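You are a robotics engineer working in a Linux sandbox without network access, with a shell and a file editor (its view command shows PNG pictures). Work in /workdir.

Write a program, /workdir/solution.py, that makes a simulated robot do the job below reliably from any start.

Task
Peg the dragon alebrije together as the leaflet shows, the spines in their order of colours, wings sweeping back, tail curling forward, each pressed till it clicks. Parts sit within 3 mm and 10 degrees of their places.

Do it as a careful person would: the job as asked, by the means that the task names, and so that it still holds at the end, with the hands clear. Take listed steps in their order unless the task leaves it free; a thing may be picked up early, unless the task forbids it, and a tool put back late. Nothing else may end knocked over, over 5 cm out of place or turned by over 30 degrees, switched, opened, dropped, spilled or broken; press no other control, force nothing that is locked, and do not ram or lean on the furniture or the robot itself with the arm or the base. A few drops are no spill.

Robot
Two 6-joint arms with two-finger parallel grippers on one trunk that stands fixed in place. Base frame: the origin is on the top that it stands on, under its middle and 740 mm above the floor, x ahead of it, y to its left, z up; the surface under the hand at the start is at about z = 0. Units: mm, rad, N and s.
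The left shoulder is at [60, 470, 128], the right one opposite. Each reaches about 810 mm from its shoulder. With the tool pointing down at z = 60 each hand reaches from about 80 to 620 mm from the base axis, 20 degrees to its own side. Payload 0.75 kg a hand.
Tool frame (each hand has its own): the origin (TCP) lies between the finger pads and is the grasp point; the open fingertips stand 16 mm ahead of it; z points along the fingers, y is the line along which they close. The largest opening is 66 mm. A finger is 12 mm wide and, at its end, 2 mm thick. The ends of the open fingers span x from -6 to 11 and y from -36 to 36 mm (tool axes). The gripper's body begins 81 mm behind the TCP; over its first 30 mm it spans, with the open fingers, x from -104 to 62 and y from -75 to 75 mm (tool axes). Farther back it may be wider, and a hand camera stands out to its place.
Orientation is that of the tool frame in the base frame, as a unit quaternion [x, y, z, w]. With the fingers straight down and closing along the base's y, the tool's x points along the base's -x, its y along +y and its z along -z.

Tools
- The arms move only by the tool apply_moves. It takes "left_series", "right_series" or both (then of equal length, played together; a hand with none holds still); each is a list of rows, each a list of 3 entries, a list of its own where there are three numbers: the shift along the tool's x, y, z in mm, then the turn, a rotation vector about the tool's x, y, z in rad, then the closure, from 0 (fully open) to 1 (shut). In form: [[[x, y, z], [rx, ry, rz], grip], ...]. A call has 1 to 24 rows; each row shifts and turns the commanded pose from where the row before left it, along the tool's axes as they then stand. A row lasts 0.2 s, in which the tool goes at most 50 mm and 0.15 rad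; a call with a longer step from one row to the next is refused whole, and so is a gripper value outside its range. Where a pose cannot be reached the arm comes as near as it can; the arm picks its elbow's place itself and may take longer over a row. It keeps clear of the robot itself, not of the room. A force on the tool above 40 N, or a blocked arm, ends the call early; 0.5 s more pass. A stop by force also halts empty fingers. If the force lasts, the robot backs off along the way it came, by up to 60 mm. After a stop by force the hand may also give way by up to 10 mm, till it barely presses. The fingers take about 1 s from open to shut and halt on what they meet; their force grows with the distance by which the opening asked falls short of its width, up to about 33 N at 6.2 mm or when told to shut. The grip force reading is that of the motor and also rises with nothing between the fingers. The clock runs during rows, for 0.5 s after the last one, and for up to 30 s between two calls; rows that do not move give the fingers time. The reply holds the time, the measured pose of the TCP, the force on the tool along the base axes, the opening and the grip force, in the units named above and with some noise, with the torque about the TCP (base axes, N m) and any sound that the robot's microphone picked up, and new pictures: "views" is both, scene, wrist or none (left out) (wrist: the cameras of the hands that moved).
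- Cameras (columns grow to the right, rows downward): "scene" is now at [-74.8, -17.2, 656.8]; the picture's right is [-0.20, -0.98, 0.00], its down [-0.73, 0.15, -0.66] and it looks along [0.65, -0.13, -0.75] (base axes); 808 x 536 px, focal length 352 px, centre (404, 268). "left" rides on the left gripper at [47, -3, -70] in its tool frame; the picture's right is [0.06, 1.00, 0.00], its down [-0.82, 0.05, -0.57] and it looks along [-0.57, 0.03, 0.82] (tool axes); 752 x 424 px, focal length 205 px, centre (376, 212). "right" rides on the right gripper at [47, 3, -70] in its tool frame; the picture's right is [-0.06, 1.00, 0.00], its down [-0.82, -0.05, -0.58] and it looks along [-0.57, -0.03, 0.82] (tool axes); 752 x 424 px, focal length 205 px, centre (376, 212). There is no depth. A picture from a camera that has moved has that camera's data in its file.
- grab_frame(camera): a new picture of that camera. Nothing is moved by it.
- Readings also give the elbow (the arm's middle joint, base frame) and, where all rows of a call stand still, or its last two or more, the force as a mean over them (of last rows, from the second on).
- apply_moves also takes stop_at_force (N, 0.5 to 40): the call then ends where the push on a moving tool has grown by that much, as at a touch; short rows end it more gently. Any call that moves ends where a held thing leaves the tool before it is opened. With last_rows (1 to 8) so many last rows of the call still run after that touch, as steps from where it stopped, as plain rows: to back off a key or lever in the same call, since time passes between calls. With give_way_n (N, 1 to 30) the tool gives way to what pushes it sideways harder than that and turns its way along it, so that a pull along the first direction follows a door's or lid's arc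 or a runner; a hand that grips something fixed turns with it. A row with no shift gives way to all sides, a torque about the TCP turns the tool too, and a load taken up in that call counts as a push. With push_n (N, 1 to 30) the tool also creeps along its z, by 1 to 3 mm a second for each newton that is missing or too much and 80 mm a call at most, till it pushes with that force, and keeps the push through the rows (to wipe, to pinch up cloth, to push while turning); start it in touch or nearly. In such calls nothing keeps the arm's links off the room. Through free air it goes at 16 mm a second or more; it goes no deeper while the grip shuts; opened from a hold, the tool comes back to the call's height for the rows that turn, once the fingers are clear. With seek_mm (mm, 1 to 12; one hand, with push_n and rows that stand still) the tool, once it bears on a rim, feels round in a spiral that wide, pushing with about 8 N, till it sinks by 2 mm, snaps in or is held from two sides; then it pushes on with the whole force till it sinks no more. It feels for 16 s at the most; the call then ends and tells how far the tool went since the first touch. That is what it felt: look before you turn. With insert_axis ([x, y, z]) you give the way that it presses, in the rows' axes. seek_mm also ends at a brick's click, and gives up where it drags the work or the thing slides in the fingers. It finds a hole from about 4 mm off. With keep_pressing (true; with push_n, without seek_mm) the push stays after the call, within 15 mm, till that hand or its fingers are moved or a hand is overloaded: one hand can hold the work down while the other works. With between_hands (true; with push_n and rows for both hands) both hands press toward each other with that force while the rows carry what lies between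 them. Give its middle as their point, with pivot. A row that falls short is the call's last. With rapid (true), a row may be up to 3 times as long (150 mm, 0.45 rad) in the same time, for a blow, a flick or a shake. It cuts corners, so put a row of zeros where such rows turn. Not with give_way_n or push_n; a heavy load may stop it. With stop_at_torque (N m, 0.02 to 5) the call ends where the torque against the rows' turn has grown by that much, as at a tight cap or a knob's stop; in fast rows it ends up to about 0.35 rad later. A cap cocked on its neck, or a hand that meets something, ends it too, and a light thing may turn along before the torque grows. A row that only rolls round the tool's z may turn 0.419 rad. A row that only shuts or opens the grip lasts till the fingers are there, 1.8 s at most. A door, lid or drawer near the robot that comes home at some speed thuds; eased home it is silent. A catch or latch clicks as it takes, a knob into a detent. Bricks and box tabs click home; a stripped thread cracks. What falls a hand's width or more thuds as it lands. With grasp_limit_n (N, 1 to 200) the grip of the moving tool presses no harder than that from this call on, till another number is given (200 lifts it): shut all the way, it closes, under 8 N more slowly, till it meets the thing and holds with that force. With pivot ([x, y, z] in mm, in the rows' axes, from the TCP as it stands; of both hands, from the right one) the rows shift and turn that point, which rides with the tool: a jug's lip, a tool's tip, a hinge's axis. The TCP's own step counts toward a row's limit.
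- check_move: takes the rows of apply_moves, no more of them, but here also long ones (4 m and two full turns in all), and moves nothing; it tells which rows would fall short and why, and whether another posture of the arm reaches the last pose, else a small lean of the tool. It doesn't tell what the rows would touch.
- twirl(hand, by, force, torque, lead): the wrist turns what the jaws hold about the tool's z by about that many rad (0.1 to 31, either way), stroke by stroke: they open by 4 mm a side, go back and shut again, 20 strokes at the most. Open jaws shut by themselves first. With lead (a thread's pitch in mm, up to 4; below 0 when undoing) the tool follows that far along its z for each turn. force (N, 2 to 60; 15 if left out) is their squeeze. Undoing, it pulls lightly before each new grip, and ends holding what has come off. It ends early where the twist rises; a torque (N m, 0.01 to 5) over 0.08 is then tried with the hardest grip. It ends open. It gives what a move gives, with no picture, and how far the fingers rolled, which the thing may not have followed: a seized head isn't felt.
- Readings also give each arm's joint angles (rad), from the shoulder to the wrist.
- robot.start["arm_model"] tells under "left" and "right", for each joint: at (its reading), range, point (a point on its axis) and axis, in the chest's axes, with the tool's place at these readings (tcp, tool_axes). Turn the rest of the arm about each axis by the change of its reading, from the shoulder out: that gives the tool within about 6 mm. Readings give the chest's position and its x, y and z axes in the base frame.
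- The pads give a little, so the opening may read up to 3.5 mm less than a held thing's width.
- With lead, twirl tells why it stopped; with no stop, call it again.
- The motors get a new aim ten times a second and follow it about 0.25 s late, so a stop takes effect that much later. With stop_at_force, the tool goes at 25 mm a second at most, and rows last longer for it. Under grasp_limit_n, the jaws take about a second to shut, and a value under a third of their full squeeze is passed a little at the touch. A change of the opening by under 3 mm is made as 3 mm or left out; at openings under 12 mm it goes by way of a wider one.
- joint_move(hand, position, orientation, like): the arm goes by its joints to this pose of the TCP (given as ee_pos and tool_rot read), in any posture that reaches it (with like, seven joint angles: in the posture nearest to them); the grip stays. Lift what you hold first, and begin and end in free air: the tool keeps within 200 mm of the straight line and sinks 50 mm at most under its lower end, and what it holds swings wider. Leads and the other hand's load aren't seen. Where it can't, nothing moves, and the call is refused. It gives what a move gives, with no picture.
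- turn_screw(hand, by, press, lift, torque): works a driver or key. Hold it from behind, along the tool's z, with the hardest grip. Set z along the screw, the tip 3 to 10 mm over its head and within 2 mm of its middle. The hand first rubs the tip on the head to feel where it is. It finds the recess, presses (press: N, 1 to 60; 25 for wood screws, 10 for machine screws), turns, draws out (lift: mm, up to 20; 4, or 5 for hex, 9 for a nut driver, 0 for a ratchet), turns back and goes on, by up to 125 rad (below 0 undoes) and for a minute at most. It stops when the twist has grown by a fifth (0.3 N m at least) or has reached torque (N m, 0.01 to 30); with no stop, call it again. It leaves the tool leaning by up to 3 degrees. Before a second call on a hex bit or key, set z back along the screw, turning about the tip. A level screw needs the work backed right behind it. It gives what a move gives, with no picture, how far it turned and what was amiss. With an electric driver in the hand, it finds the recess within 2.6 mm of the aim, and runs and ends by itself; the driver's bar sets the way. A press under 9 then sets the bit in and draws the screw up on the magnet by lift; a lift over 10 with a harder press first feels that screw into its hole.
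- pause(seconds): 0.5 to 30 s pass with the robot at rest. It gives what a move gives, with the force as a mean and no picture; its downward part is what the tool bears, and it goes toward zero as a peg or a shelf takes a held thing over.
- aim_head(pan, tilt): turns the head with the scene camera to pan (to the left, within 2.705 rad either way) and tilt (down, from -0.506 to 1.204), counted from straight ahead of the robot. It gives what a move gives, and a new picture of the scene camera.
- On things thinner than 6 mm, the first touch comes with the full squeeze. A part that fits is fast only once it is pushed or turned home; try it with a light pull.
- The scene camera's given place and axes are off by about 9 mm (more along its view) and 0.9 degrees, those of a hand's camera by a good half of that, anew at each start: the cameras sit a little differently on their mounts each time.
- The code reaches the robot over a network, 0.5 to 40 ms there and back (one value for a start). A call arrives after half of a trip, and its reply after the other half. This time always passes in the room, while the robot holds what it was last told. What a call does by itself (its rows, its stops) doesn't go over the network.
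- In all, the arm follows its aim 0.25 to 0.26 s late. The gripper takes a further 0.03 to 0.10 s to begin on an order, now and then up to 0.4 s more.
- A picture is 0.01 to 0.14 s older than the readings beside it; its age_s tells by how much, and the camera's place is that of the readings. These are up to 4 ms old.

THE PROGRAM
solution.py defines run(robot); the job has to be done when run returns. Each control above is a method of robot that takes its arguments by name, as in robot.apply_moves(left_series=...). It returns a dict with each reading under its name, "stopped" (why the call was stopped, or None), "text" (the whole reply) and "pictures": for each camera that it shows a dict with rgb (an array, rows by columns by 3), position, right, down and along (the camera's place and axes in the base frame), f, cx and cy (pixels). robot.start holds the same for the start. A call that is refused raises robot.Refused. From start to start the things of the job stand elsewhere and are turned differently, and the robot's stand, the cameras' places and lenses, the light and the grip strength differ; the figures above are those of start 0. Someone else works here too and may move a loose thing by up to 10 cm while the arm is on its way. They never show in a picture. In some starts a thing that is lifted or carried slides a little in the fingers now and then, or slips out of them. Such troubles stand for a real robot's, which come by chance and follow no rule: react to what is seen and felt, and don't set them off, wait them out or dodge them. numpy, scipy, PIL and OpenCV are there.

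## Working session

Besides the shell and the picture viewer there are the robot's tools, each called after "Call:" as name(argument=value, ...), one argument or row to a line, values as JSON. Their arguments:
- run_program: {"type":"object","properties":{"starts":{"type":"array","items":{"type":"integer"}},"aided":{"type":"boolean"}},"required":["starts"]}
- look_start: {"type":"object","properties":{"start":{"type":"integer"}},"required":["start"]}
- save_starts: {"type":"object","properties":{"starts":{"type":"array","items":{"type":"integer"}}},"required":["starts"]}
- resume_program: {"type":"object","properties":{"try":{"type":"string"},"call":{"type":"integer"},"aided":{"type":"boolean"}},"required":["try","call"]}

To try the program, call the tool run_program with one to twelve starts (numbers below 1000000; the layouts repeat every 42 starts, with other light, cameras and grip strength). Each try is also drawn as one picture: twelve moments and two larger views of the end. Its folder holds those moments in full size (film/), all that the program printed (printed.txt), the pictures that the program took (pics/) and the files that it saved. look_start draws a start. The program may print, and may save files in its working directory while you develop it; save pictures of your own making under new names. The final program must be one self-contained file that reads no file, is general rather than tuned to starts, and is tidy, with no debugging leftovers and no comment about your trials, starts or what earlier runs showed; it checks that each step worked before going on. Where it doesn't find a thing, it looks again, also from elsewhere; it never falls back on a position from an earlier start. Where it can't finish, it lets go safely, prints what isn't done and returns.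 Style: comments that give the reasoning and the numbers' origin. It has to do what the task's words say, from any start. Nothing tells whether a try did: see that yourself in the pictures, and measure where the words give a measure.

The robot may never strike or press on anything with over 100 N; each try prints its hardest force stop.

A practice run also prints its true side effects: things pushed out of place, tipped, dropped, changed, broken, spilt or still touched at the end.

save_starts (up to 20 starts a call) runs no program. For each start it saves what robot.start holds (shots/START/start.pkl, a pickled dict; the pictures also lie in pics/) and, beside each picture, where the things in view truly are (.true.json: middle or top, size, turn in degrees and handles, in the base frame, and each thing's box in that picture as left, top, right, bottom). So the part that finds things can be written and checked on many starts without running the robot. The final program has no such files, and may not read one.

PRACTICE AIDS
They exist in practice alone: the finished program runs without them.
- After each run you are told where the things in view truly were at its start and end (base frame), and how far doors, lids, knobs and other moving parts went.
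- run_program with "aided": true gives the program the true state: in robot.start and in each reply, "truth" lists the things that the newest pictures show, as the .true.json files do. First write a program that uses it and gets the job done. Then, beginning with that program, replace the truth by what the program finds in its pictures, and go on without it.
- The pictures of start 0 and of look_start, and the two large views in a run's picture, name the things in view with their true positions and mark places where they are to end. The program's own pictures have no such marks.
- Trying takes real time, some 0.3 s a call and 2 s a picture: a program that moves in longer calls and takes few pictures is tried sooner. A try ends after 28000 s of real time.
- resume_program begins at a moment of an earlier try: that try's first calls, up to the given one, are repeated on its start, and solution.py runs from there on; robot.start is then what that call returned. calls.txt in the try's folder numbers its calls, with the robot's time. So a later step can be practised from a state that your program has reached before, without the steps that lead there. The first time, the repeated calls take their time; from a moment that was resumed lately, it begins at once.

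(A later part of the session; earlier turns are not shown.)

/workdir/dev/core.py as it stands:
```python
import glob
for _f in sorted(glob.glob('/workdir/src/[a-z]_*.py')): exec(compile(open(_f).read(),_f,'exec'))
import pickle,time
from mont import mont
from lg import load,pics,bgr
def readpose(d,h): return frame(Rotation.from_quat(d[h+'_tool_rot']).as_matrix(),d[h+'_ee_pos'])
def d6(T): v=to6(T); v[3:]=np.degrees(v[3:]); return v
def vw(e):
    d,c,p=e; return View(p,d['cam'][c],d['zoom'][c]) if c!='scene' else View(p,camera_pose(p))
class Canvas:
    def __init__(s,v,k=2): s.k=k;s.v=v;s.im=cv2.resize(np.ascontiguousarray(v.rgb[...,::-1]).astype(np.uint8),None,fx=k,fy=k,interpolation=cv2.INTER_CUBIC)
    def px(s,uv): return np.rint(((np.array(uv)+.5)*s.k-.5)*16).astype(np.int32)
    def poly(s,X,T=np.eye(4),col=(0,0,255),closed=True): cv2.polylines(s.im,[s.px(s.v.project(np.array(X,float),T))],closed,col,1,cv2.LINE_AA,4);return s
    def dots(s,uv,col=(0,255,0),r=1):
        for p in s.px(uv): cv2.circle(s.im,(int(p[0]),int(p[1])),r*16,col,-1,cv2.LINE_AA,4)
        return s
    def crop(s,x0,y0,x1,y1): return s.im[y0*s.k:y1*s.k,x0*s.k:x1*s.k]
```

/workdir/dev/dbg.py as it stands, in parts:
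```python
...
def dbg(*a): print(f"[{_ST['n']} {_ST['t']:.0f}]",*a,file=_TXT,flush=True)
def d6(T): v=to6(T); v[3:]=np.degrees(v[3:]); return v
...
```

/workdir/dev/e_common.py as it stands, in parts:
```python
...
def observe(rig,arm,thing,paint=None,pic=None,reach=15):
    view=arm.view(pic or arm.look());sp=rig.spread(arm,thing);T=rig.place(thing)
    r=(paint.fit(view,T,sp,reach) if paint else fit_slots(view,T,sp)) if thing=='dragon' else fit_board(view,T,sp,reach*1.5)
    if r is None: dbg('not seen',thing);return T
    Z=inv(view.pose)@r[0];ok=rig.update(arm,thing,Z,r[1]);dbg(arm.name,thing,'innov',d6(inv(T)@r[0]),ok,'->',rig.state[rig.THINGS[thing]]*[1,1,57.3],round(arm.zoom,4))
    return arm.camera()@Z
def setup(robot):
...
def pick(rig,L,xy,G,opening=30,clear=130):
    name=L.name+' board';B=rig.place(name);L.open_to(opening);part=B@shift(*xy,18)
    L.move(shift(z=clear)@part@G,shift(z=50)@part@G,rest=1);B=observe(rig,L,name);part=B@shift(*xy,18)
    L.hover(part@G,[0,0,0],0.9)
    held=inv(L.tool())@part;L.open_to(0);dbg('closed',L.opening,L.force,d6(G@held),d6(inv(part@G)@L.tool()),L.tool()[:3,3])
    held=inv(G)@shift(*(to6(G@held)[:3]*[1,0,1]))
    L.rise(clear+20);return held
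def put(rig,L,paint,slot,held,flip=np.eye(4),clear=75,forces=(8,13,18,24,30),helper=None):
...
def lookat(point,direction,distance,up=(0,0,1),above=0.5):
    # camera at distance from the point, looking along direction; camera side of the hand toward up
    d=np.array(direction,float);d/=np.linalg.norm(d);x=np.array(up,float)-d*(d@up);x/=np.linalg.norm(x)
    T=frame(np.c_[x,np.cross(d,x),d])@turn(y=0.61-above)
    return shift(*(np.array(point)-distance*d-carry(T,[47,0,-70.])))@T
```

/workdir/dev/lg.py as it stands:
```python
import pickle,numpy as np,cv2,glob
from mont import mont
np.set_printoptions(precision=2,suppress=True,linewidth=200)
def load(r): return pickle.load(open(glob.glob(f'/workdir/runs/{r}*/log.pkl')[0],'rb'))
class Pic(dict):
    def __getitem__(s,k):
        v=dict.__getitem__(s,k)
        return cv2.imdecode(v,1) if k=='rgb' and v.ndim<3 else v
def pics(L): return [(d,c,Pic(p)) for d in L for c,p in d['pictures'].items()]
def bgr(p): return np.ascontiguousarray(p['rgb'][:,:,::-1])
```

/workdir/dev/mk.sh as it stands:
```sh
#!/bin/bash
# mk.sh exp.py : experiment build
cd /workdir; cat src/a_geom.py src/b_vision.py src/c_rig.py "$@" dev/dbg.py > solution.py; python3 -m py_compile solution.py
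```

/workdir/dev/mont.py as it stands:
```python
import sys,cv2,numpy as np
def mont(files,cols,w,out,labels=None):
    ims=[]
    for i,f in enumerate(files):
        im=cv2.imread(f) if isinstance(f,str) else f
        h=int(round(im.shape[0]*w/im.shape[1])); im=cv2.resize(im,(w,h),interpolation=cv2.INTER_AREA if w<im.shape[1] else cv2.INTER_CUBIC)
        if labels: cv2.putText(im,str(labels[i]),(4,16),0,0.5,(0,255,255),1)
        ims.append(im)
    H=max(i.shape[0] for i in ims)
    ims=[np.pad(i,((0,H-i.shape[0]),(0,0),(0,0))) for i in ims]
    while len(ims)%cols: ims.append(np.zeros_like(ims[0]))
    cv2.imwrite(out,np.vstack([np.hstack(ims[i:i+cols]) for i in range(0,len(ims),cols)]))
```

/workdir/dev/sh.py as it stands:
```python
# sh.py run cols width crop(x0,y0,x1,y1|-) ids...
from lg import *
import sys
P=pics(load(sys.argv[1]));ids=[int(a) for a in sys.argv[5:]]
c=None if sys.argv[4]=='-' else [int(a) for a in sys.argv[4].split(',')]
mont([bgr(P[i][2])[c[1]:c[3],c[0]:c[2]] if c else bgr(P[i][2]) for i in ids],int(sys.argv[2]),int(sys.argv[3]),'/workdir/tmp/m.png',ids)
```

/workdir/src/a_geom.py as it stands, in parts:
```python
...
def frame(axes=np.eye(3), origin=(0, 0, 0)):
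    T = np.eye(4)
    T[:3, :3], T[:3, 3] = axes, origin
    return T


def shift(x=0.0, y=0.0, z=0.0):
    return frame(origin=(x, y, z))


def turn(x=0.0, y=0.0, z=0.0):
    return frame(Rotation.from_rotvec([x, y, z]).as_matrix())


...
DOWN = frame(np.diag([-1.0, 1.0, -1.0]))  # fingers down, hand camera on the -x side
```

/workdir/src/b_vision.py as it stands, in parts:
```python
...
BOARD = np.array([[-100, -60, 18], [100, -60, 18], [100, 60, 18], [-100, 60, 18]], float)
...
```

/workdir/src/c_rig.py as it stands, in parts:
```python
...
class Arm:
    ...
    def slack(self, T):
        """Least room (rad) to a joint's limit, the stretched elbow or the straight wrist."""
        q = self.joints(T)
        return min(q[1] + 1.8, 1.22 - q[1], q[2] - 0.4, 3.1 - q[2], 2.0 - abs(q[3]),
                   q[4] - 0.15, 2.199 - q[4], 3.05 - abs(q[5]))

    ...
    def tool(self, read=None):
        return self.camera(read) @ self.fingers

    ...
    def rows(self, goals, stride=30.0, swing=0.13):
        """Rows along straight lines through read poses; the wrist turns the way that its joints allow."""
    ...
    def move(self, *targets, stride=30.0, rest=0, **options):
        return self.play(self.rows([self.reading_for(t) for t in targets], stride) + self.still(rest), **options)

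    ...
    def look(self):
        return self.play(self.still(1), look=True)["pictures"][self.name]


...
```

View /workdir/tmp/m.png

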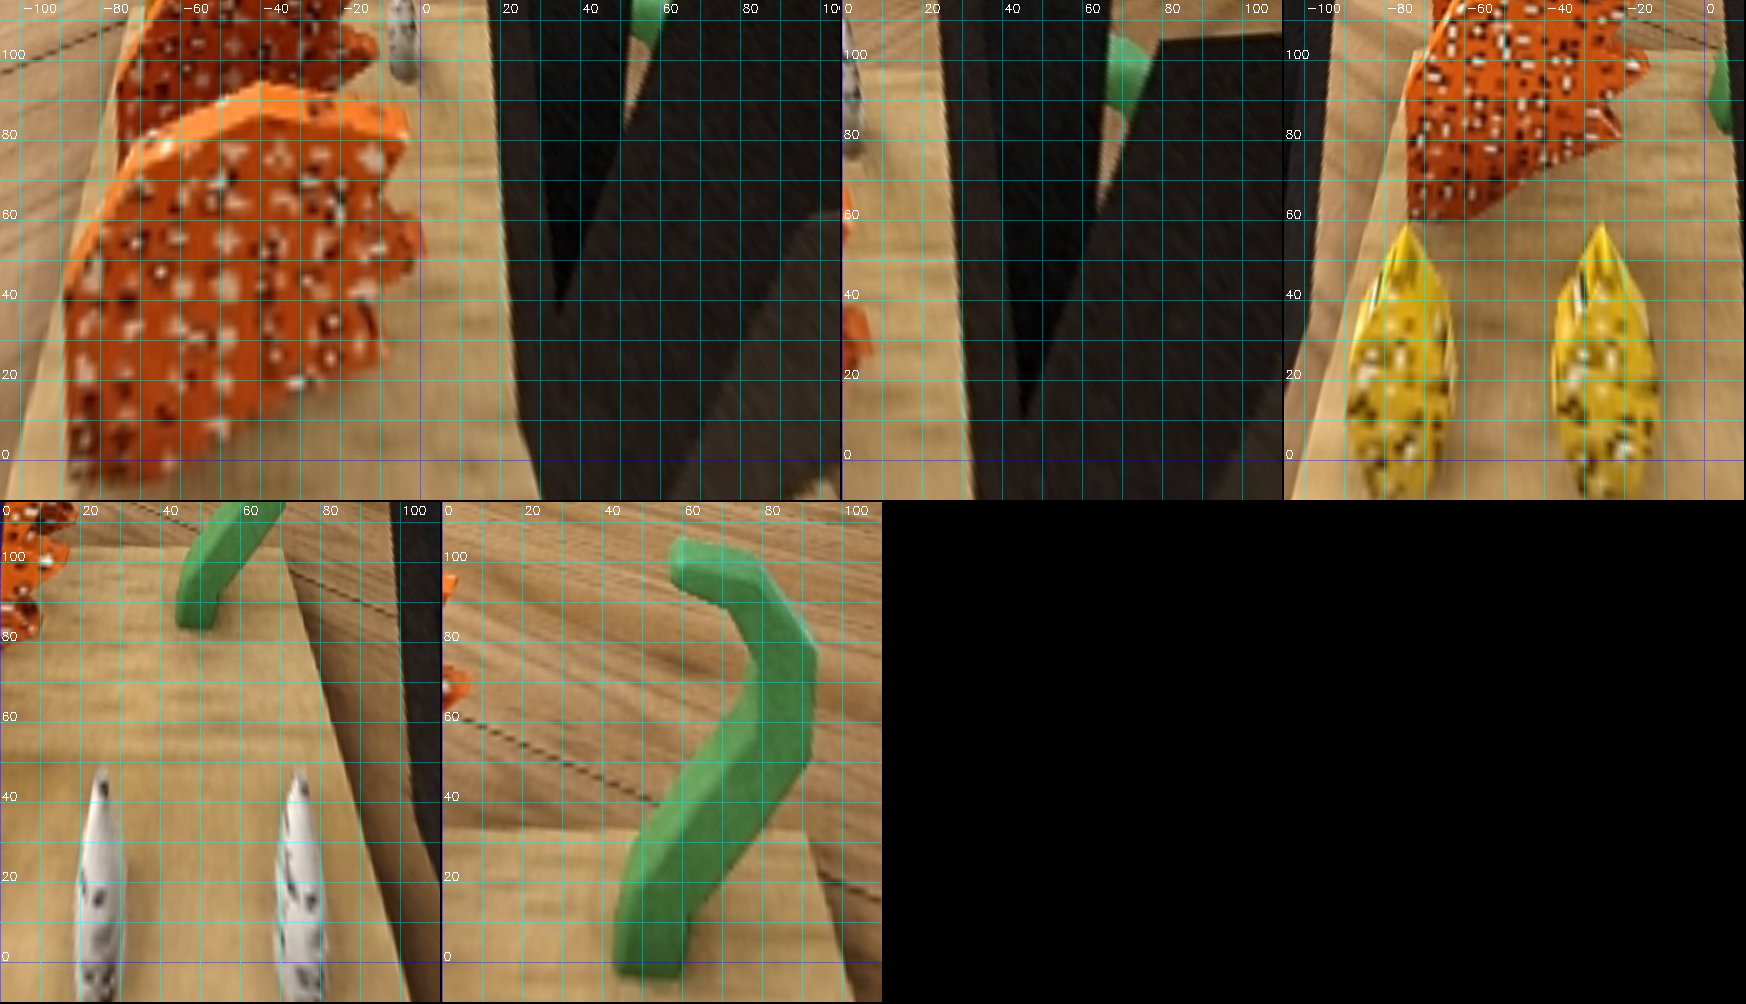

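```bash
cd /workdir; cat > dev/e10.py <<'EOF'
def run(robot):
    rig,paint=setup(robot);L,R=rig.arms
    show=shift(260,-60,290)@DOWN
    V=lookat([260,-60,280],[0,-1,-0.25],135);dbg('slack',L.slack(V),R.slack(show))
    L.move(shift(0,60,30)@V,V,rest=1)
    for name,xy,slot,z,op,lean in (('wing',(-77,45),13,23,20,4),('tail',(50,30),11,28,28,3),('horn',(75,-35),7,21,28,0),('ear',(-75,-35),10,21,24,0)):
        dbg('====',name)
        G=shift(z=z)@DOWN@shift(-2.5,0,0)
        held=pick(rig,R,xy,G,op,135)
        if name in('wing','tail'): R.look()
        R.move(shift(0,-100,0)@show,show,rest=2);L.look();R.look()
        dbg('held',d6(held),'part',d6(R.tool()@held))
        held=held@shift(z=-7)@turn(y=np.radians(lean))@shift(z=7)
        L.move(shift(0,120,30)@V)
        R.move(shift(0,-30,-40)@show)
        put(rig,R,paint,slot,held,clear=110,forces=(8,13,18,24,30) if name=='wing' else (4,8,13))
        observe(rig,R,'dragon',paint)
        R.move(shift(260,-200,260)@DOWN);L.move(V,rest=1)
EOF
dev/mk.sh dev/e_common.py dev/e10.py
```

```text
(no output)
```

Call:
run_program(
  starts=[36],
  aided=true,
)

```text
start 36: the program ran to its end; ended at 353 s after 321 calls; force stops 2, the hardest at 45 N; side effects: none; picture: runs/025_start36/film.png
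truly, at the start (base frame, mm): dragon body middle [239.0, -75.0, 62.0], turned -4.0 degrees; red spine middle [504.0, 242.0, 28.0], turned -120.0 degrees; orange spine middle [439.0, 251.0, 31.0], turned -120.0 degrees; yellow spine middle [453.0, 156.0, 34.0], turned -120.0 degrees; green spine middle [389.0, 164.0, 35.0], turned -120.0 degrees; blue spine middle [465.0, 294.0, 34.0], turned -120.0 degrees; purple spine middle [478.0, 199.0, 31.0], turned -120.0 degrees; pink spine middle [414.0, 207.0, 28.0], turned -120.0 degrees; white horn middle [270.0, -496.0, 34.0], turned -76.0 degrees; yellow ear middle [246.0, -399.0, 39.0], turned -76.0 degrees; orange wing middle [292.0, -420.0, 56.0], turned -76.0 degrees; white horn middle [282.0, -544.0, 34.0], turned -76.0 degrees; yellow ear middle [258.0, -447.0, 39.0], turned -76.0 degrees; orange wing middle [331.0, -411.0, 56.0], turned -76.0 degrees; green tail middle [343.0, -521.0, 63.0], turned -76.0 degrees; spine drying board middle [453.0, 214.0, 9.0], turned -120.0 degrees
truly, at the end (base frame, mm): dragon body middle [237.0, -83.0, 62.0], turned -2.0 degrees; red spine middle [504.0, 242.0, 28.0], turned -120.0 degrees; orange spine middle [439.0, 251.0, 31.0], turned -120.0 degrees; yellow spine middle [453.0, 156.0, 34.0], turned -120.0 degrees; green spine middle [389.0, 164.0, 35.0], turned -120.0 degrees; blue spine middle [465.0, 294.0, 34.0], turned -120.0 degrees; purple spine middle [478.0, 199.0, 31.0], turned -120.0 degrees; pink spine middle [414.0, 207.0, 28.0], turned -120.0 degrees; white horn middle [247.0, -257.0, 34.0], turned 19.0 degrees; yellow ear middle [147.0, -265.0, 39.0], turned 4.0 degrees; orange wing middle [176.0, -219.0, 56.0], turned 4.0 degrees; white horn middle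 [297.0, -254.0, 34.0], turned 17.0 degrees; yellow ear middle [197.0, -261.0, 39.0], turned 4.0 degrees; orange wing middle [262.0, -47.0, 124.0], turned -4.0 degrees; green tail middle [184.0, -178.0, 24.0], turned -109.0 degrees; wing drying board middle [220.0, -224.0, 9.0], turned 4.0 degrees
```

```bash
cd /workdir; cat runs/025*/dbg.txt | grep -v rise | tail -n +18 | cut -c1-220| head -c 9000
```

```text
[22 45] PIC 8 right
[22 45] right right board innov [ 2.18  3.68  0.37  0.03 -0.   -0.1 ] True -> [ 297.08 -466.69  -76.28] 0.9989
[24 48] PIC 9 right
[24 48] right right board innov [-1.37 -0.04 -0.31  0.04  0.02 -0.  ] True -> [ 296.51 -466.08  -76.41] 0.9991
[24 48] fingers [-0.57 -3.67  6.94  0.7   0.04  0.06] cal [ 0.82  0.21 -0.22 -3.05  0.67  1.71] [ 1.36  0.67 -1.4   0.63 -0.07  0.08]
[24 48] slack 0.023169417783888147 0.23988282935571004
[26 58] ==== wing
[29 62] PIC 10 right
[29 62] not seen right board
[35 67]   hover [[1.5, 1.0, 0.5], [-0.9, -0.5, -0.2], [-0.0, -0.0, 0.1]] [ 0.17 -0.36  0.1 ]
[36 68] closed 6.0 [ 1.87 -0.25  5.22] [-0.01  0.11  0.12  0.39  0.08  0.1 ] [ 0.47 -0.36  1.12  0.22 -0.08  0.32] [ 322.28 -382.72   39.88]
[40 72] PIC 11 right
[42 77] PIC 12 left
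[43 77] PIC 13 right
[43 77] held [  2.51   0.    22.88   0.   180.     0.  ] part [258.94 -61.41 259.91  -0.73   0.45  -0.16]
[47 82] PIC 14 right
[47 82] right dragon innov [ 0.2  -0.38 -0.68 -0.21 -0.03 -0.19] True -> [238.41 -77.18  -3.98] 1.0002
[51 86]   hover [[-0.6, 1.5, 2.5], [-0.1, -0.3, 0.4]] [ 0.51 -0.25  0.18]
[53 87] PECK 13 (0, 0) [0.12 0.32 2.61] [ 0.17  1.23 -0.52] [ 0.16  1.99 -0.92] [ 0.4  1.4 16.9] [-0.4  0.  18.6]
[57 90] PIC 15 right
[57 90] right dragon innov [ 0.15 -0.51 -0.17 -0.23 -0.05 -0.1 ] True -> [238.43 -77.12  -4.01] 1.0006
[67 99]   hover [[-1.0, 1.5, 2.3], [0.3, 1.0, 0.2], [0.5, -0.5, 0.5], [-0.9, -0.3, -0.6], [-0.1, 0.7, 1.5]] [ 0.71 -0.4  -0.12]
[69 100] PECK 13 (0, 0) [ 0.16 -0.7   1.55] [-0.17  0.75 -0.38] [-0.11  0.7  -0.38] [ 0.9  2.4 15.7] [ 0.6  1.2 15.4]
[73 103] PIC 16 right
[73 103] right dragon innov [-0.03 -0.51 -0.32 -0.19 -0.06 -0.13] True -> [238.34 -77.11  -4.04] 1.0009
[79 108]   hover [[-1.5, 2.3, 1.6], [1.0, 0.7, -0.2], [-0.3, -0.3, -0.2]] [ 0.43 -0.06  0.17]
[81 110] PECK 13 (1.7, 0) [2.01 0.37 3.23] [ 1.91  1.68 -0.69] [ 1.78  2.57 -0.91] [ 0.9  1.1 15. ] [ 0.7  1.5 18.2]
[85 113] PIC 17 right
[85 113] right dragon innov [ 0.17 -0.35 -0.17 -0.18 -0.04 -0.02] True -> [238.37 -77.07  -4.05] 1.0009
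[95 121]   hover [[-2.0, 2.1, 2.8], [0.6, 0.0, -0.6], [0.9, -0.1, 5.2], [-0.8, -0.1, 0.3], [0.4, -0.4, 0.9]] [ 0.48 -0.15  0.13]
[97 122] PECK 13 (-1.7, 0) [-2.13  0.42  2.12] [-2.17  0.86 -3.29] [-2.55  0.25 -6.2 ] [0.8 2.5 3.2] [1.4 2.8 3.2]
[98 124] press 8 [ -2.07   1.28 -12.23] [ 0.65 -0.02  9.17] 6.0
[99 126] press 13 [ -2.02   1.36 -12.22] [ 1.02  0.87 14.83] 6.0
[100 128] press 18 [ -1.47   2.29 -12.64] [-0.67 -3.47 19.07] 6.0
[101 129] press 24 [ -1.39   2.55 -14.64] [-1.51 -5.92 23.68] 6.0
[102 131] press 30 [  0.65   5.56 -16.62] [-2.52 -8.17 29.79] 6.0
[103 132] unload [ -2.09  -0.43 -16.3 ] [-1.2 -7.1 -1.3]
[104 133] open [ -3.78   0.17 -15.3 ] [-1.85 -5.2   0.71]
[108 136] PIC 18 right
[108 136] right dragon innov [-0.59 -3.4  -0.02  0.07  0.    1.6 ] True -> [237.53 -80.62  -2.45] 1.0011
[110 141] ==== tail
[113 146] PIC 19 right
[113 146] right right board innov [-0.5   0.93 -0.52  0.04  0.14 -0.13] True -> [ 296.55 -465.85  -76.25] 1.0011
[125 156] REPLY stopped (right hand): the force on the tool passed its limit at 43 N (the readings are from after the stop); the commanded pose is now the measured one ['stopped (right hand): the force on the tool passed
[127 158] REPLY stopped (right hand): the force on the tool passed its limit at 45 N (the readings are from after the stop); the commanded pose is now the measured one ['stopped (right hand): the force on the tool passed
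[127 158]   hover [[-1.0, 1.4, -3.4], [-2.1, 1.2, -3.4], [-1.6, 1.6, -2.8], [-3.2, 1.0, -2.8], [-3.2, 0.5, -2.5], [-2.2, 0.6, -3.4], [-1.6, 0.7, -3.6]] [ 0.65  2.96 -0.53]
[128 159] closed 11.2 [-0.44 -0.06  3.73] [-1.78 -2.81 -3.39 -2.72  1.33 -0.54] [-1.19  1.2  -3.58 -2.72 -1.33 -0.63] [ 339.86 -510.46   49.08]
[132 163] PIC 20 right
[134 168] PIC 21 left
[135 169] PIC 22 right
[135 169] held [  4.28   0.    31.39   0.   180.     0.  ] part [256.8  -59.45 249.36  -0.9    0.66  -0.03]
[139 174] PIC 23 right
[139 174] not seen dragon
[153 185]   hover [[-0.8, -0.1, -4.2], [-0.9, 1.5, -3.1], [-1.3, 1.1, -2.1], [-1.0, 0.1, -1.6], [-0.7, 0.2, -1.6], [-1.0, 0.5, -1.6], [-1.2, -0.1, -1.4]] [-0.81  1.05  0.2 ]
[155 187] PECK 11 (0, 0) [1.23 0.11 4.38] [4.33 0.85 3.82] [5.72 1.48 3.51] [ 3.5 -1.  36.5] [ 5.  -1.2 38.7]
[159 190] PIC 24 right
[159 190] not seen dragon
[167 196]   hover [[-1.1, 1.6, -1.7], [-1.1, 1.4, -1.6], [-1.2, 0.7, -1.7], [-0.5, 0.3, -1.5]] [-0.21  0.24  0.03]
[169 197] PECK 11 (0, 0) [ 0.56 -0.32  4.5 ] [2.95 0.68 4.04] [4.25 1.3  3.81] [ 1.9 -2.3 29. ] [ 2.8 -1.2 31. ]
[173 200] PIC 25 right
[173 200] not seen dragon
[183 208]   hover [[0.3, 0.8, -1.5], [-0.8, 0.8, -1.1], [-1.0, 1.0, -1.0], [-1.4, 0.6, -1.1], [-0.5, 0.3, -1.1]] [-0.2   0.12 -0.07]
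[185 210] PECK 11 (1.7, 0) [ 2.24 -0.28  4.09] [3.92 1.1  3.92] [5.82 1.47 3.61] [ 1.4 -1.9 27.4] [ 2.5 -0.9 30.3]
[189 213] PIC 26 right
[189 213] not seen dragon
[203 223]   hover [[-2.2, 0.9, -1.6], [-0.6, 1.7, -1.7], [-1.0, 0.8, -1.7], [-1.2, 0.7, -1.7], [-1.0, 1.1, -1.7], [-1.7, 0.7, -1.8], [-1.9, 1.3, -1.7]] [-0.58  0.71  0.33]
[205 225] PECK 11 (-1.7, 0) [ 0.24 -1.23  4.69] [ 2.23 -0.1   4.06] [3.44 0.31 3.84] [ 3.2 -2.6 34.1] [ 3.8 -2.7 36.9]
[209 228] PIC 27 right
[209 228] not seen dragon
[223 239]   hover [[-1.0, 1.5, -1.6], [-1.7, 0.6, -1.4], [-1.0, 0.3, -1.3], [-0.3, 0.5, -1.6], [-0.8, -0.1, -1.4], [-0.7, 0.5, -1.6], [-0.9, 0.9, -1.4]] [-0.33  0.48  0.02]
[225 240] PECK 11 (0, 1.7) [0.98 0.8  4.4 ] [3.45 1.82 3.93] [4.39 2.04 3.72] [ 2.5 -1.8 31.2] [ 2.9 -1.4 34.5]
[229 243] PIC 28 right
[229 243] not seen dragon
[243 254]   hover [[-0.9, 0.6, -1.5], [-1.0, 0.9, -1.4], [-0.8, 0.9, -1.6], [-0.6, 0.6, -1.6], [-1.1, 0.4, -1.2], [-0.9, 1.2, -1.1], [-1.4, 0.4, -1.5]] [-0.21  0.47  0.02]
[245 255] PECK 11 (0, -1.7) [ 1.4  -2.09  4.51] [ 4.18 -1.07  3.74] [ 6.   -0.82  3.22] [ 2.4 -2.2 32.2] [ 3.9 -2.4 33. ]
[249 258] PIC 29 right
[249 258] not seen dragon
[251 262] ==== horn
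[252 263] REPLY None ['heard: thud, thud']
[254 268] PIC 30 right
[254 268] not seen right board
[258 271]   hover [[0.1, 1.1, 0.1], [-0.0, 0.0, -0.0]] [ 0.12 -0.08 -0.07]
[259 272] closed 0.0 [ 0.13 -0.76  2.92] [-0.09  0.03  0.    0.11  0.1  -0.07] [ 0.27 -0.03  0.31  0.09  0.07  0.09] [ 280.89 -549.19   38.69]
[264 281] PIC 31 left
[265 282] PIC 32 right
[265 282] held [  2.59   0.    21.     0.   180.     0.  ] part [257.61 -59.43 263.75  -0.89   0.56  -0.2 ]
[269 287] PIC 33 right
[269 287] right dragon innov [ 0.88 -0.01 -0.38 -0.09 -0.05  0.29] True -> [238.55 -80.64  -2.05] 1.0014
[273 291]   hover [[-0.7, 1.8, 1.0], [-0.3, -0.1, 0.5]] [ 0.57 -0.04 -0.12]
[275 293] PECK 7 (0, 0) [0.3  0.1  2.47] [-0.5   0.48 -6.52] [-0.46  0.74 -9.63] [0.4 0.4 4.2] [-0.2  0.5  3.8]
[276 294] press 4 [ -3.3    0.65 -15.73] [-0.14  0.97  7.1 ] 0.0
[277 296] press 8 [ -4.68   0.7  -16.44] [-0.61  1.67 10.3 ] 0.0
[278 298] press 13 [ -9.95   1.49 -18.99] [-2.6  -1.29 13.68] 0.0
[279 298] unload [ -4.8    1.52 -16.16] [-0.4 -2.1  3.1]
[280 300] open [ -4.59   1.32 -15.76] [-1.12  0.33  5.21]
[284 304] PIC 34 right
[284 304] right dragon innov [ 0.41  1.86 -0.43  0.04  0.01 -4.35] True -> [239.11 -78.94  -6.39] 1.0013
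[286 308] ==== ear
[289 313] PIC 35 right
[289 313] not seen right board
[293 316]   hover [[0.3, 1.1, -0.4], [-0.1, 0.3, -0.2]] [ 0.07 -0.25  0.04]
[294 318] closed 0.0 [ 0.   -0.91  3.19] [-0.29  0.09 -0.18  0.26  0.    0.04] [ 0.23 -0.37  0.72  0.42  0.02  0.04] [ 244.88 -403.75   38.28]
[299 326] PIC 36 left
[300 327] PIC 37 right
[300 327] held [  2.79   0.    21.18   0.   180.     0.  ] part [258.58 -59.76 261.67  -0.96   0.54  -0.08]
[304 332] PIC 38 right
[304 332] right dragon innov [-0.37 -1.13 -0.63 -0.03  0.02 -0.07] True -> [238.82 -79.69  -6.44] 1.0014
[308 336]   hover [[-1.2, 1.7, 10.3], [0.1, -0.5, -1.5]] [0.11 0.01 0.1 ]
[310 337] PECK 10 (0, 0) [-0.17  0.52  4.49] [-0.31  0.03 -4.41] [-0.17  0.32 -7.02] [1.1 5.3 3.3] [1.6 5.7 1.8]
[311 339] press 4 [ -0.63   0.6  -15.54] [0.88 2.81 3.28] 0.0
[312 341] press 8 [ -0.63   2.59 -15.95] [ 1.48  3.19 11.06] 0.0
[313 342] press 13 [ -0.73   3.26 -16.16] [ 1.37  3.87 14.53] 0.0
[314 343] unload [ -1.39  -2.58 -15.62] [-2.  -7.1 -1.3]
[315 344] open [ -1.19  -1.79 -14.93] [-1.41 -5.33 -1.51]
[319 348] PIC 39 right
[319 348] right dragon innov [-1.27 -5.52 -0.66  0.08  0.03  3.94] True -> [237.2  -85.37  -2.5 ] 1.0013
```

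```bash
cd /workdir/dev; python3 sh.py 025 3 620 150,0,600,330 10 11 12 13 14 19 20 21 22
```

```text
(no output)
```

View /workdir/tmp/m.png

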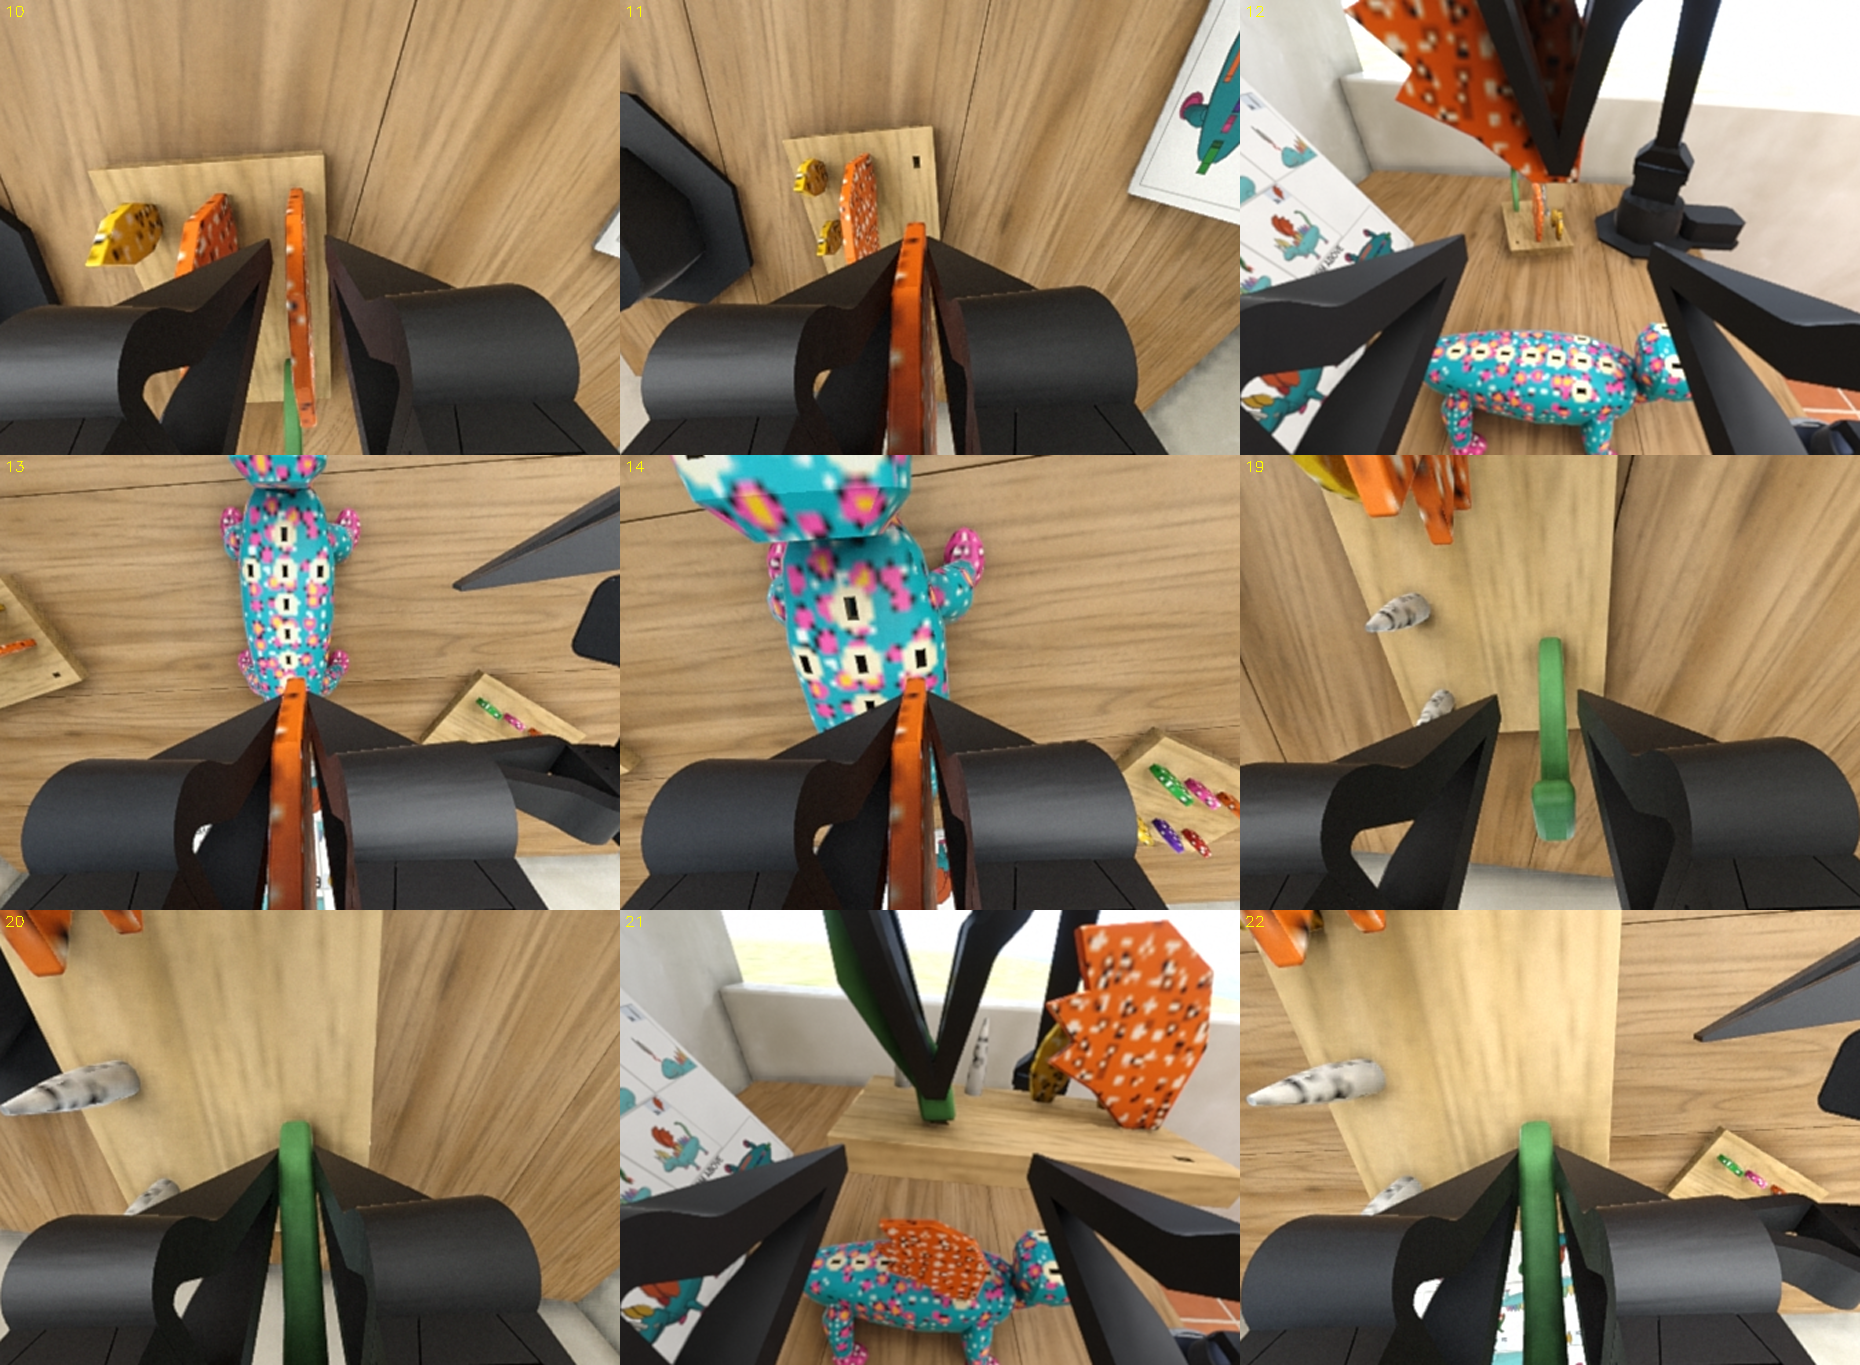

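```bash
cd /workdir
cat > solution.py <<'EOF'
import numpy as np
def run(robot):
    g=1.0;s=robot.start;p0=np.array(s['right_ee_pos']);print(list(s.keys())[-6:],s['right_force'])
    def go(*dz,**k):
        r=robot.apply_moves(right_series=[[[0,0,d],[0,0,0],g] for d in dz],**k)
        print(dz,(np.array(r['right_ee_pos'])-p0).round(1),r['right_force'],r['right_finger_force'],'SNAP' if 'snap' in r['text'] else '',r['stopped']);return 'snap' in r['text']
    for d in (4,8,12,15,18,21):
        a=go(d);b=go(-d)
        if a or b: break
EOF
```

```text
(no output)
```

Call:
resume_program(
  try="025_start36",
  call=98,
  aided=true,
)

```text
start 36: the program ran to its end; ended at 133 s after 12 calls; force stops 0; side effects: dragon wing1 is still touched; picture: runs/026_start36/film.png
truly, at the start (base frame, mm): dragon body middle [239.0, -75.0, 62.0], turned -4.0 degrees; red spine middle [504.0, 242.0, 28.0], turned -120.0 degrees; orange spine middle [439.0, 251.0, 31.0], turned -120.0 degrees; yellow spine middle [453.0, 156.0, 34.0], turned -120.0 degrees; green spine middle [389.0, 164.0, 35.0], turned -120.0 degrees; blue spine middle [465.0, 294.0, 34.0], turned -120.0 degrees; purple spine middle [478.0, 199.0, 31.0], turned -120.0 degrees; pink spine middle [414.0, 207.0, 28.0], turned -120.0 degrees; white horn middle [270.0, -496.0, 34.0], turned -76.0 degrees; yellow ear middle [246.0, -399.0, 39.0], turned -76.0 degrees; orange wing middle [292.0, -420.0, 56.0], turned -76.0 degrees; white horn middle [282.0, -544.0, 34.0], turned -76.0 degrees; yellow ear middle [258.0, -447.0, 39.0], turned -76.0 degrees; orange wing middle [331.0, -411.0, 56.0], turned -76.0 degrees; green tail middle [343.0, -521.0, 63.0], turned -76.0 degrees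; spine drying board middle [453.0, 214.0, 9.0], turned -120.0 degrees
truly, at the end (base frame, mm): dragon body middle [239.0, -75.0, 62.0], turned -3.0 degrees; red spine middle [504.0, 242.0, 28.0], turned -120.0 degrees; orange spine middle [439.0, 251.0, 31.0], turned -120.0 degrees; yellow spine middle [453.0, 156.0, 34.0], turned -120.0 degrees; green spine middle [389.0, 164.0, 35.0], turned -120.0 degrees; blue spine middle [465.0, 294.0, 34.0], turned -120.0 degrees; purple spine middle [478.0, 199.0, 31.0], turned -120.0 degrees; pink spine middle [414.0, 207.0, 28.0], turned -120.0 degrees; white horn middle [270.0, -495.0, 34.0], turned -76.0 degrees; yellow ear middle [246.0, -398.0, 39.0], turned -76.0 degrees; orange wing middle [291.0, -420.0, 56.0], turned -76.0 degrees; white horn middle [282.0, -543.0, 34.0], turned -76.0 degrees; yellow ear middle [258.0, -446.0, 39.0], turned -76.0 degrees; orange wing middle [257.0, -47.0, 126.0], turned -3.0 degrees; green tail middle [344.0, -520.0, 63.0], turned -76.0 degrees; spine drying board middle [453.0, 214.0, 9.0], turned -120.0 degrees
['chest position', 'chest axes', 'head pan, tilt', 'truth', 'pictures', 'arm_model'] [1.8, 1.0, 14.2]
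(4,) [0.1 0.  0. ] [-0.5, -1.8, 17.9] 24.3  None
(-4,) [ 0.  -0.1  0. ] [0.5, -0.2, 11.1] 23.7  None
(8,) [ 0.1 -0.1 -0.1] [-1.0, -4.4, 21.3] 24.3  None
(-8,) [ 0.1 -0.2  0. ] [-2.0, -8.0, 7.1] 23.8  None
(12,) [ 0.3 -0.1 -1.5] [-1.3, -4.3, 23.2] 24.1  None
(-12,) [ 0.2 -0.3 -1.4] [-2.9, -5.2, 5.2] 24.0  None
(15,) [ 0.4  0.2 -3.7] [-1.5, -7.4, 24.9] 24.3  None
(-15,) [ 0.3 -0.4 -3.6] [-3.0, -6.2, 1.7] 24.2  None
(18,) [ 0.9  0.5 -4.2] [-0.4, -1.3, 21.7] 24.5  None
(-18,) [ 0.5 -1.  -4.1] [-1.9, -3.8, 3.7] 24.0  None
(21,) [ 1.7  1.9 -4.2] [-1.8, -6.8, 29.6] 23.4  None
(-21,) [ 0.2 -1.1 -4.1] [-2.8, -6.5, 0.2] 23.6  None
```

```bash
cd /workdir/dev; python3 - <<'EOF'
from core import *
for r in ('023','025','016','010'):
    L=load(r);print(r,[(d['n'],d[h+'_grip_width'],d[h+'_finger_force']) for d in L for h in ('left','right') if d.get('kw',{}).get('push_n') in(8,) and d[h+'_grip_width']<15], max(d['left_finger_force'] for d in L if 'left_finger_force' in d),max(d['right_finger_force'] for d in L if 'left_finger_force' in d))
L=load('023');print([d['text'] for d in L if d['n']==49][0][-500:])
EOF
cd ..; cat > solution.py <<'EOF'
import numpy as np
def run(robot):
    g=1.0;s=robot.start;p0=np.array(s['right_ee_pos']);print(s['right_force'])
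    def go(*rows,**k):
        r=robot.apply_moves(right_series=[[list(a[:3]),list(a[3:]),g] for a in rows],**k)
        print(rows[0],len(rows),(np.array(r['right_ee_pos'])-p0).round(1),r['right_force'],'SNAP' if 'snap' in r['text'] else '',r['stopped'] or '');return 'snap' in r['text']
    for ax in (4,3):
        for a in (0.02,0.02,0.02,-0.06,-0.02,-0.02,-0.02,0.06):
            v=[0,0,0,0,0,0];v[ax]=a/2
            if go(v,v,[0]*6,push_n=17,pivot=[0,0,30]): return
EOF
```

```text
023 [(47, 6.8, 32.8), (76, 6.8, 33.3), (104, 6.8, 32.9), (131, 6.8, 33.2), (160, 6.8, 33.0), (208, 6.8, 33.3), (241, 6.8, 32.7)] 33.7 0.3
025 [(98, 6.0, 23.9), (277, 0.0, 18.1), (312, 0.0, 18.9)] 0.2 24.8
016 [] 33.9 0.2
010 [] 33.5 0.2
: [-0.001, 1.0, -0.001, 0.002]
right_force: [1.9, 1.2, -0.2]
right_mean force: [1.0, 0.92, -0.19]
right_ft_torque: [-0.07, 0.04, -0.03]
right_grip_width: 66.0
right_finger_force: 0.2
right_joint angles: [0.667, -0.459, 0.0, 2.014, -0.003, 1.587, 0.665]
right_elbow: [-3.1, -518.9, 423.0]
left joints allow a turn about the tool's z of: [1.222, -4.712]
chest position: [0.1, -0.2, 127.9]
chest axes: [[1.0, 0.0, 0.0002], [0.0, 1.0, 0.0], [-0.0002, 0.0, 1.0]]
head pan, tilt: [-0.01, 1.035]
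heard: snap
```

Call:
resume_program(
  try="025_start36",
  call=98,
  aided=true,
)

```text
start 36: the program ran to its end; ended at 142 s after 16 calls; force stops 0; side effects: dragon wing1 is still touched; picture: runs/027_start36/film.png
truly, at the start (base frame, mm): dragon body middle [239.0, -75.0, 62.0], turned -4.0 degrees; red spine middle [504.0, 242.0, 28.0], turned -120.0 degrees; orange spine middle [439.0, 251.0, 31.0], turned -120.0 degrees; yellow spine middle [453.0, 156.0, 34.0], turned -120.0 degrees; green spine middle [389.0, 164.0, 35.0], turned -120.0 degrees; blue spine middle [465.0, 294.0, 34.0], turned -120.0 degrees; purple spine middle [478.0, 199.0, 31.0], turned -120.0 degrees; pink spine middle [414.0, 207.0, 28.0], turned -120.0 degrees; white horn middle [270.0, -496.0, 34.0], turned -76.0 degrees; yellow ear middle [246.0, -399.0, 39.0], turned -76.0 degrees; orange wing middle [292.0, -420.0, 56.0], turned -76.0 degrees; white horn middle [282.0, -544.0, 34.0], turned -76.0 degrees; yellow ear middle [258.0, -447.0, 39.0], turned -76.0 degrees; orange wing middle [331.0, -411.0, 56.0], turned -76.0 degrees; green tail middle [343.0, -521.0, 63.0], turned -76.0 degrees; spine drying board middle [453.0, 214.0, 9.0], turned -120.0 degrees
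truly, at the end (base frame, mm): dragon body middle [241.0, -73.0, 62.0], turned -4.0 degrees; red spine middle [504.0, 242.0, 28.0], turned -120.0 degrees; orange spine middle [439.0, 251.0, 31.0], turned -120.0 degrees; yellow spine middle [453.0, 156.0, 34.0], turned -120.0 degrees; green spine middle [389.0, 164.0, 35.0], turned -120.0 degrees; blue spine middle [465.0, 294.0, 34.0], turned -120.0 degrees; purple spine middle [478.0, 199.0, 31.0], turned -120.0 degrees; pink spine middle [414.0, 207.0, 28.0], turned -120.0 degrees; white horn middle [270.0, -495.0, 34.0], turned -76.0 degrees; yellow ear middle [246.0, -398.0, 39.0], turned -76.0 degrees; orange wing middle [291.0, -420.0, 56.0], turned -76.0 degrees; white horn middle [282.0, -543.0, 34.0], turned -76.0 degrees; yellow ear middle [258.0, -446.0, 39.0], turned -76.0 degrees; orange wing middle [259.0, -45.0, 125.0], turned -4.0 degrees; green tail middle [344.0, -520.0, 63.0], turned -76.0 degrees; spine drying board middle [453.0, 214.0, 9.0], turned -120.0 degrees
[1.8, 1.0, 14.2]
[0, 0, 0, 0, 0.01, 0] 3 [0.3 0.  0. ] [-2.3, -6.0, 17.5]  
[0, 0, 0, 0, 0.01, 0] 3 [ 0.9  0.6 -0.2] [-4.2, -10.6, 16.6]  
[0, 0, 0, 0, 0.01, 0] 3 [ 1.3  0.7 -0.4] [-4.4, -13.3, 17.8]  
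[0, 0, 0, 0, -0.03, 0] 3 [ 0.6  0.4 -1.6] [-1.4, -5.0, 21.0]  
[0, 0, 0, 0, -0.01, 0] 3 [ 0.2  0.3 -2. ] [-2.5, -8.2, 15.2]  
[0, 0, 0, 0, -0.01, 0] 3 [ 0.2  0.1 -2.7] [-0.1, -3.9, 22.7]  
[0, 0, 0, 0, -0.01, 0] 3 [ 0.  0. -3.] [-1.4, -3.7, 18.9]  
[0, 0, 0, 0, 0.03, 0] 3 [ 0.7  0.3 -3.1] [-2.8, -10.1, 16.6]  
[0, 0, 0, 0.01, 0, 0] 3 [ 0.6  0.6 -2.9] [-5.0, -13.1, 18.9]  
[0, 0, 0, 0.01, 0, 0] 3 [ 0.5  0.9 -3.1] [-5.7, -16.7, 19.1]  
[0, 0, 0, 0.01, 0, 0] 3 [ 0.5  1.1 -3.3] [-7.0, -17.8, 19.8]  
[0, 0, 0, -0.03, 0, 0] 3 [ 2.   1.5 -4.3] [-0.2, -0.2, 21.4]  
[0, 0, 0, -0.01, 0, 0] 3 [ 2.2  1.2 -4.1] [1.1, 0.7, 20.0]  
[0, 0, 0, -0.01, 0, 0] 3 [ 2.2  1.2 -3.9] [0.1, -0.2, 18.7]  
[0, 0, 0, -0.01, 0, 0] 3 [ 2.3  0.9 -3.6] [2.0, 0.9, 19.4]  
[0, 0, 0, 0.03, 0, 0] 3 [ 2.   1.6 -4. ] [-2.8, -9.8, 15.5]
```

```bash
cd /workdir; cat src/a_geom.py > solution.py; cat >> solution.py <<'EOF'
def run(robot):
    s=robot.start;p0=np.array(s['right_ee_pos']);T0=frame(Rotation.from_quat(s['right_tool_rot']).as_matrix(),p0);last=s
    def rep(r,tag):
        nonlocal last
        last=r;print(tag,(np.array(r['right_ee_pos'])-p0).round(1),r['right_force'],'SNAP' if 'snap' in r['text'] else '',r['stopped'] or '');return 'snap' in r['text']
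    def jm(T): return rep(robot.joint_move(hand='right',position=T[:3,3].tolist(),orientation=Rotation.from_matrix(T[:3,:3]).as_quat().tolist(),like=list(last['right_joint angles'])),'jm')
    Z=lambda g,n:[[[0,0,0],[0,0,0],g]]*n
    jm(T0);robot.apply_moves(right_series=Z(.7,2));jm(shift(z=30)@T0);jm(shift(z=100)@T0);robot.apply_moves(right_series=Z(1,2))
    T=shift(*(p0+[9.5,0,0]))@turn(z=-0.05)@DOWN
    jm(shift(z=100)@T);jm(shift(z=82)@T);e=(T[:3,3]-last['right_ee_pos'])*[1,1,0];T=shift(*e)@T;jm(shift(z=100)@T);jm(shift(z=80)@T)
    robot.grab_frame(camera='right')
    for f in (5,10,14,18,22,26,30):
        if rep(robot.apply_moves(right_series=Z(1,5),push_n=f),f): break
    robot.grab_frame(camera='right')
EOF
```

```text
(no output)
```

Call:
resume_program(
  try="025_start36",
  call=98,
  aided=true,
)

```text
start 36: the program ran to its end; ended at 138 s after 15 calls; force stops 0; side effects: dragon wing1 is still touched; picture: runs/028_start36/film.png
truly, at the start (base frame, mm): dragon body middle [239.0, -75.0, 62.0], turned -4.0 degrees; red spine middle [504.0, 242.0, 28.0], turned -120.0 degrees; orange spine middle [439.0, 251.0, 31.0], turned -120.0 degrees; yellow spine middle [453.0, 156.0, 34.0], turned -120.0 degrees; green spine middle [389.0, 164.0, 35.0], turned -120.0 degrees; blue spine middle [465.0, 294.0, 34.0], turned -120.0 degrees; purple spine middle [478.0, 199.0, 31.0], turned -120.0 degrees; pink spine middle [414.0, 207.0, 28.0], turned -120.0 degrees; white horn middle [270.0, -496.0, 34.0], turned -76.0 degrees; yellow ear middle [246.0, -399.0, 39.0], turned -76.0 degrees; orange wing middle [292.0, -420.0, 56.0], turned -76.0 degrees; white horn middle [282.0, -544.0, 34.0], turned -76.0 degrees; yellow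 ear middle [258.0, -447.0, 39.0], turned -76.0 degrees; orange wing middle [331.0, -411.0, 56.0], turned -76.0 degrees; green tail middle [343.0, -521.0, 63.0], turned -76.0 degrees; spine drying board middle [453.0, 214.0, 9.0], turned -120.0 degrees
truly, at the end (base frame, mm): dragon body middle [239.0, -75.0, 62.0], turned -4.0 degrees; red spine middle [504.0, 242.0, 28.0], turned -120.0 degrees; orange spine middle [439.0, 251.0, 31.0], turned -120.0 degrees; yellow spine middle [453.0, 156.0, 34.0], turned -120.0 degrees; green spine middle [389.0, 164.0, 35.0], turned -120.0 degrees; blue spine middle [465.0, 294.0, 34.0], turned -120.0 degrees; purple spine middle [478.0, 199.0, 31.0], turned -120.0 degrees; pink spine middle [414.0, 207.0, 28.0], turned -120.0 degrees; white horn middle [270.0, -495.0, 34.0], turned -76.0 degrees; yellow ear middle [246.0, -398.0, 39.0], turned -76.0 degrees; orange wing middle [291.0, -420.0, 56.0], turned -76.0 degrees; white horn middle [282.0, -543.0, 34.0], turned -76.0 degrees; yellow ear middle [258.0, -446.0, 39.0], turned -76.0 degrees; orange wing middle [258.0, -46.0, 124.0], turned -3.0 degrees; green tail middle [344.0, -520.0, 63.0], turned -76.0 degrees; spine drying board middle [453.0, 214.0, 9.0], turned -120.0 degrees
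jm [ 0.  -0.1  0.1] [-0.5, -1.3, 8.0]  
jm [-1.  -3.  12.2] [0.6, 0.6, -4.1]  
jm [-0.1 -0.3 81.4] [0.4, 1.9, -3.9]  
jm [ 8.5 -1.9 93.4] [-4.3, -9.8, -4.2]  
jm [ 9.2  0.1 79.8] [2.3, 4.6, 11.0]  
jm [ 8.8 -0.9 92.8] [-4.3, -10.2, -4.8]  
jm [ 9.   0.5 79.6] [2.2, 6.3, 11.9]  
5 [ 8.9  0.5 79.5] [2.5, 5.9, 10.5]  
10 [ 9.   0.5 79.4] [1.3, 3.5, 13.2]  
14 [ 8.9  0.4 79.2] [2.2, 5.1, 16.6]  
18 [ 9.1  0.8 77.5] [1.0, 1.7, 21.0] SNAP
```

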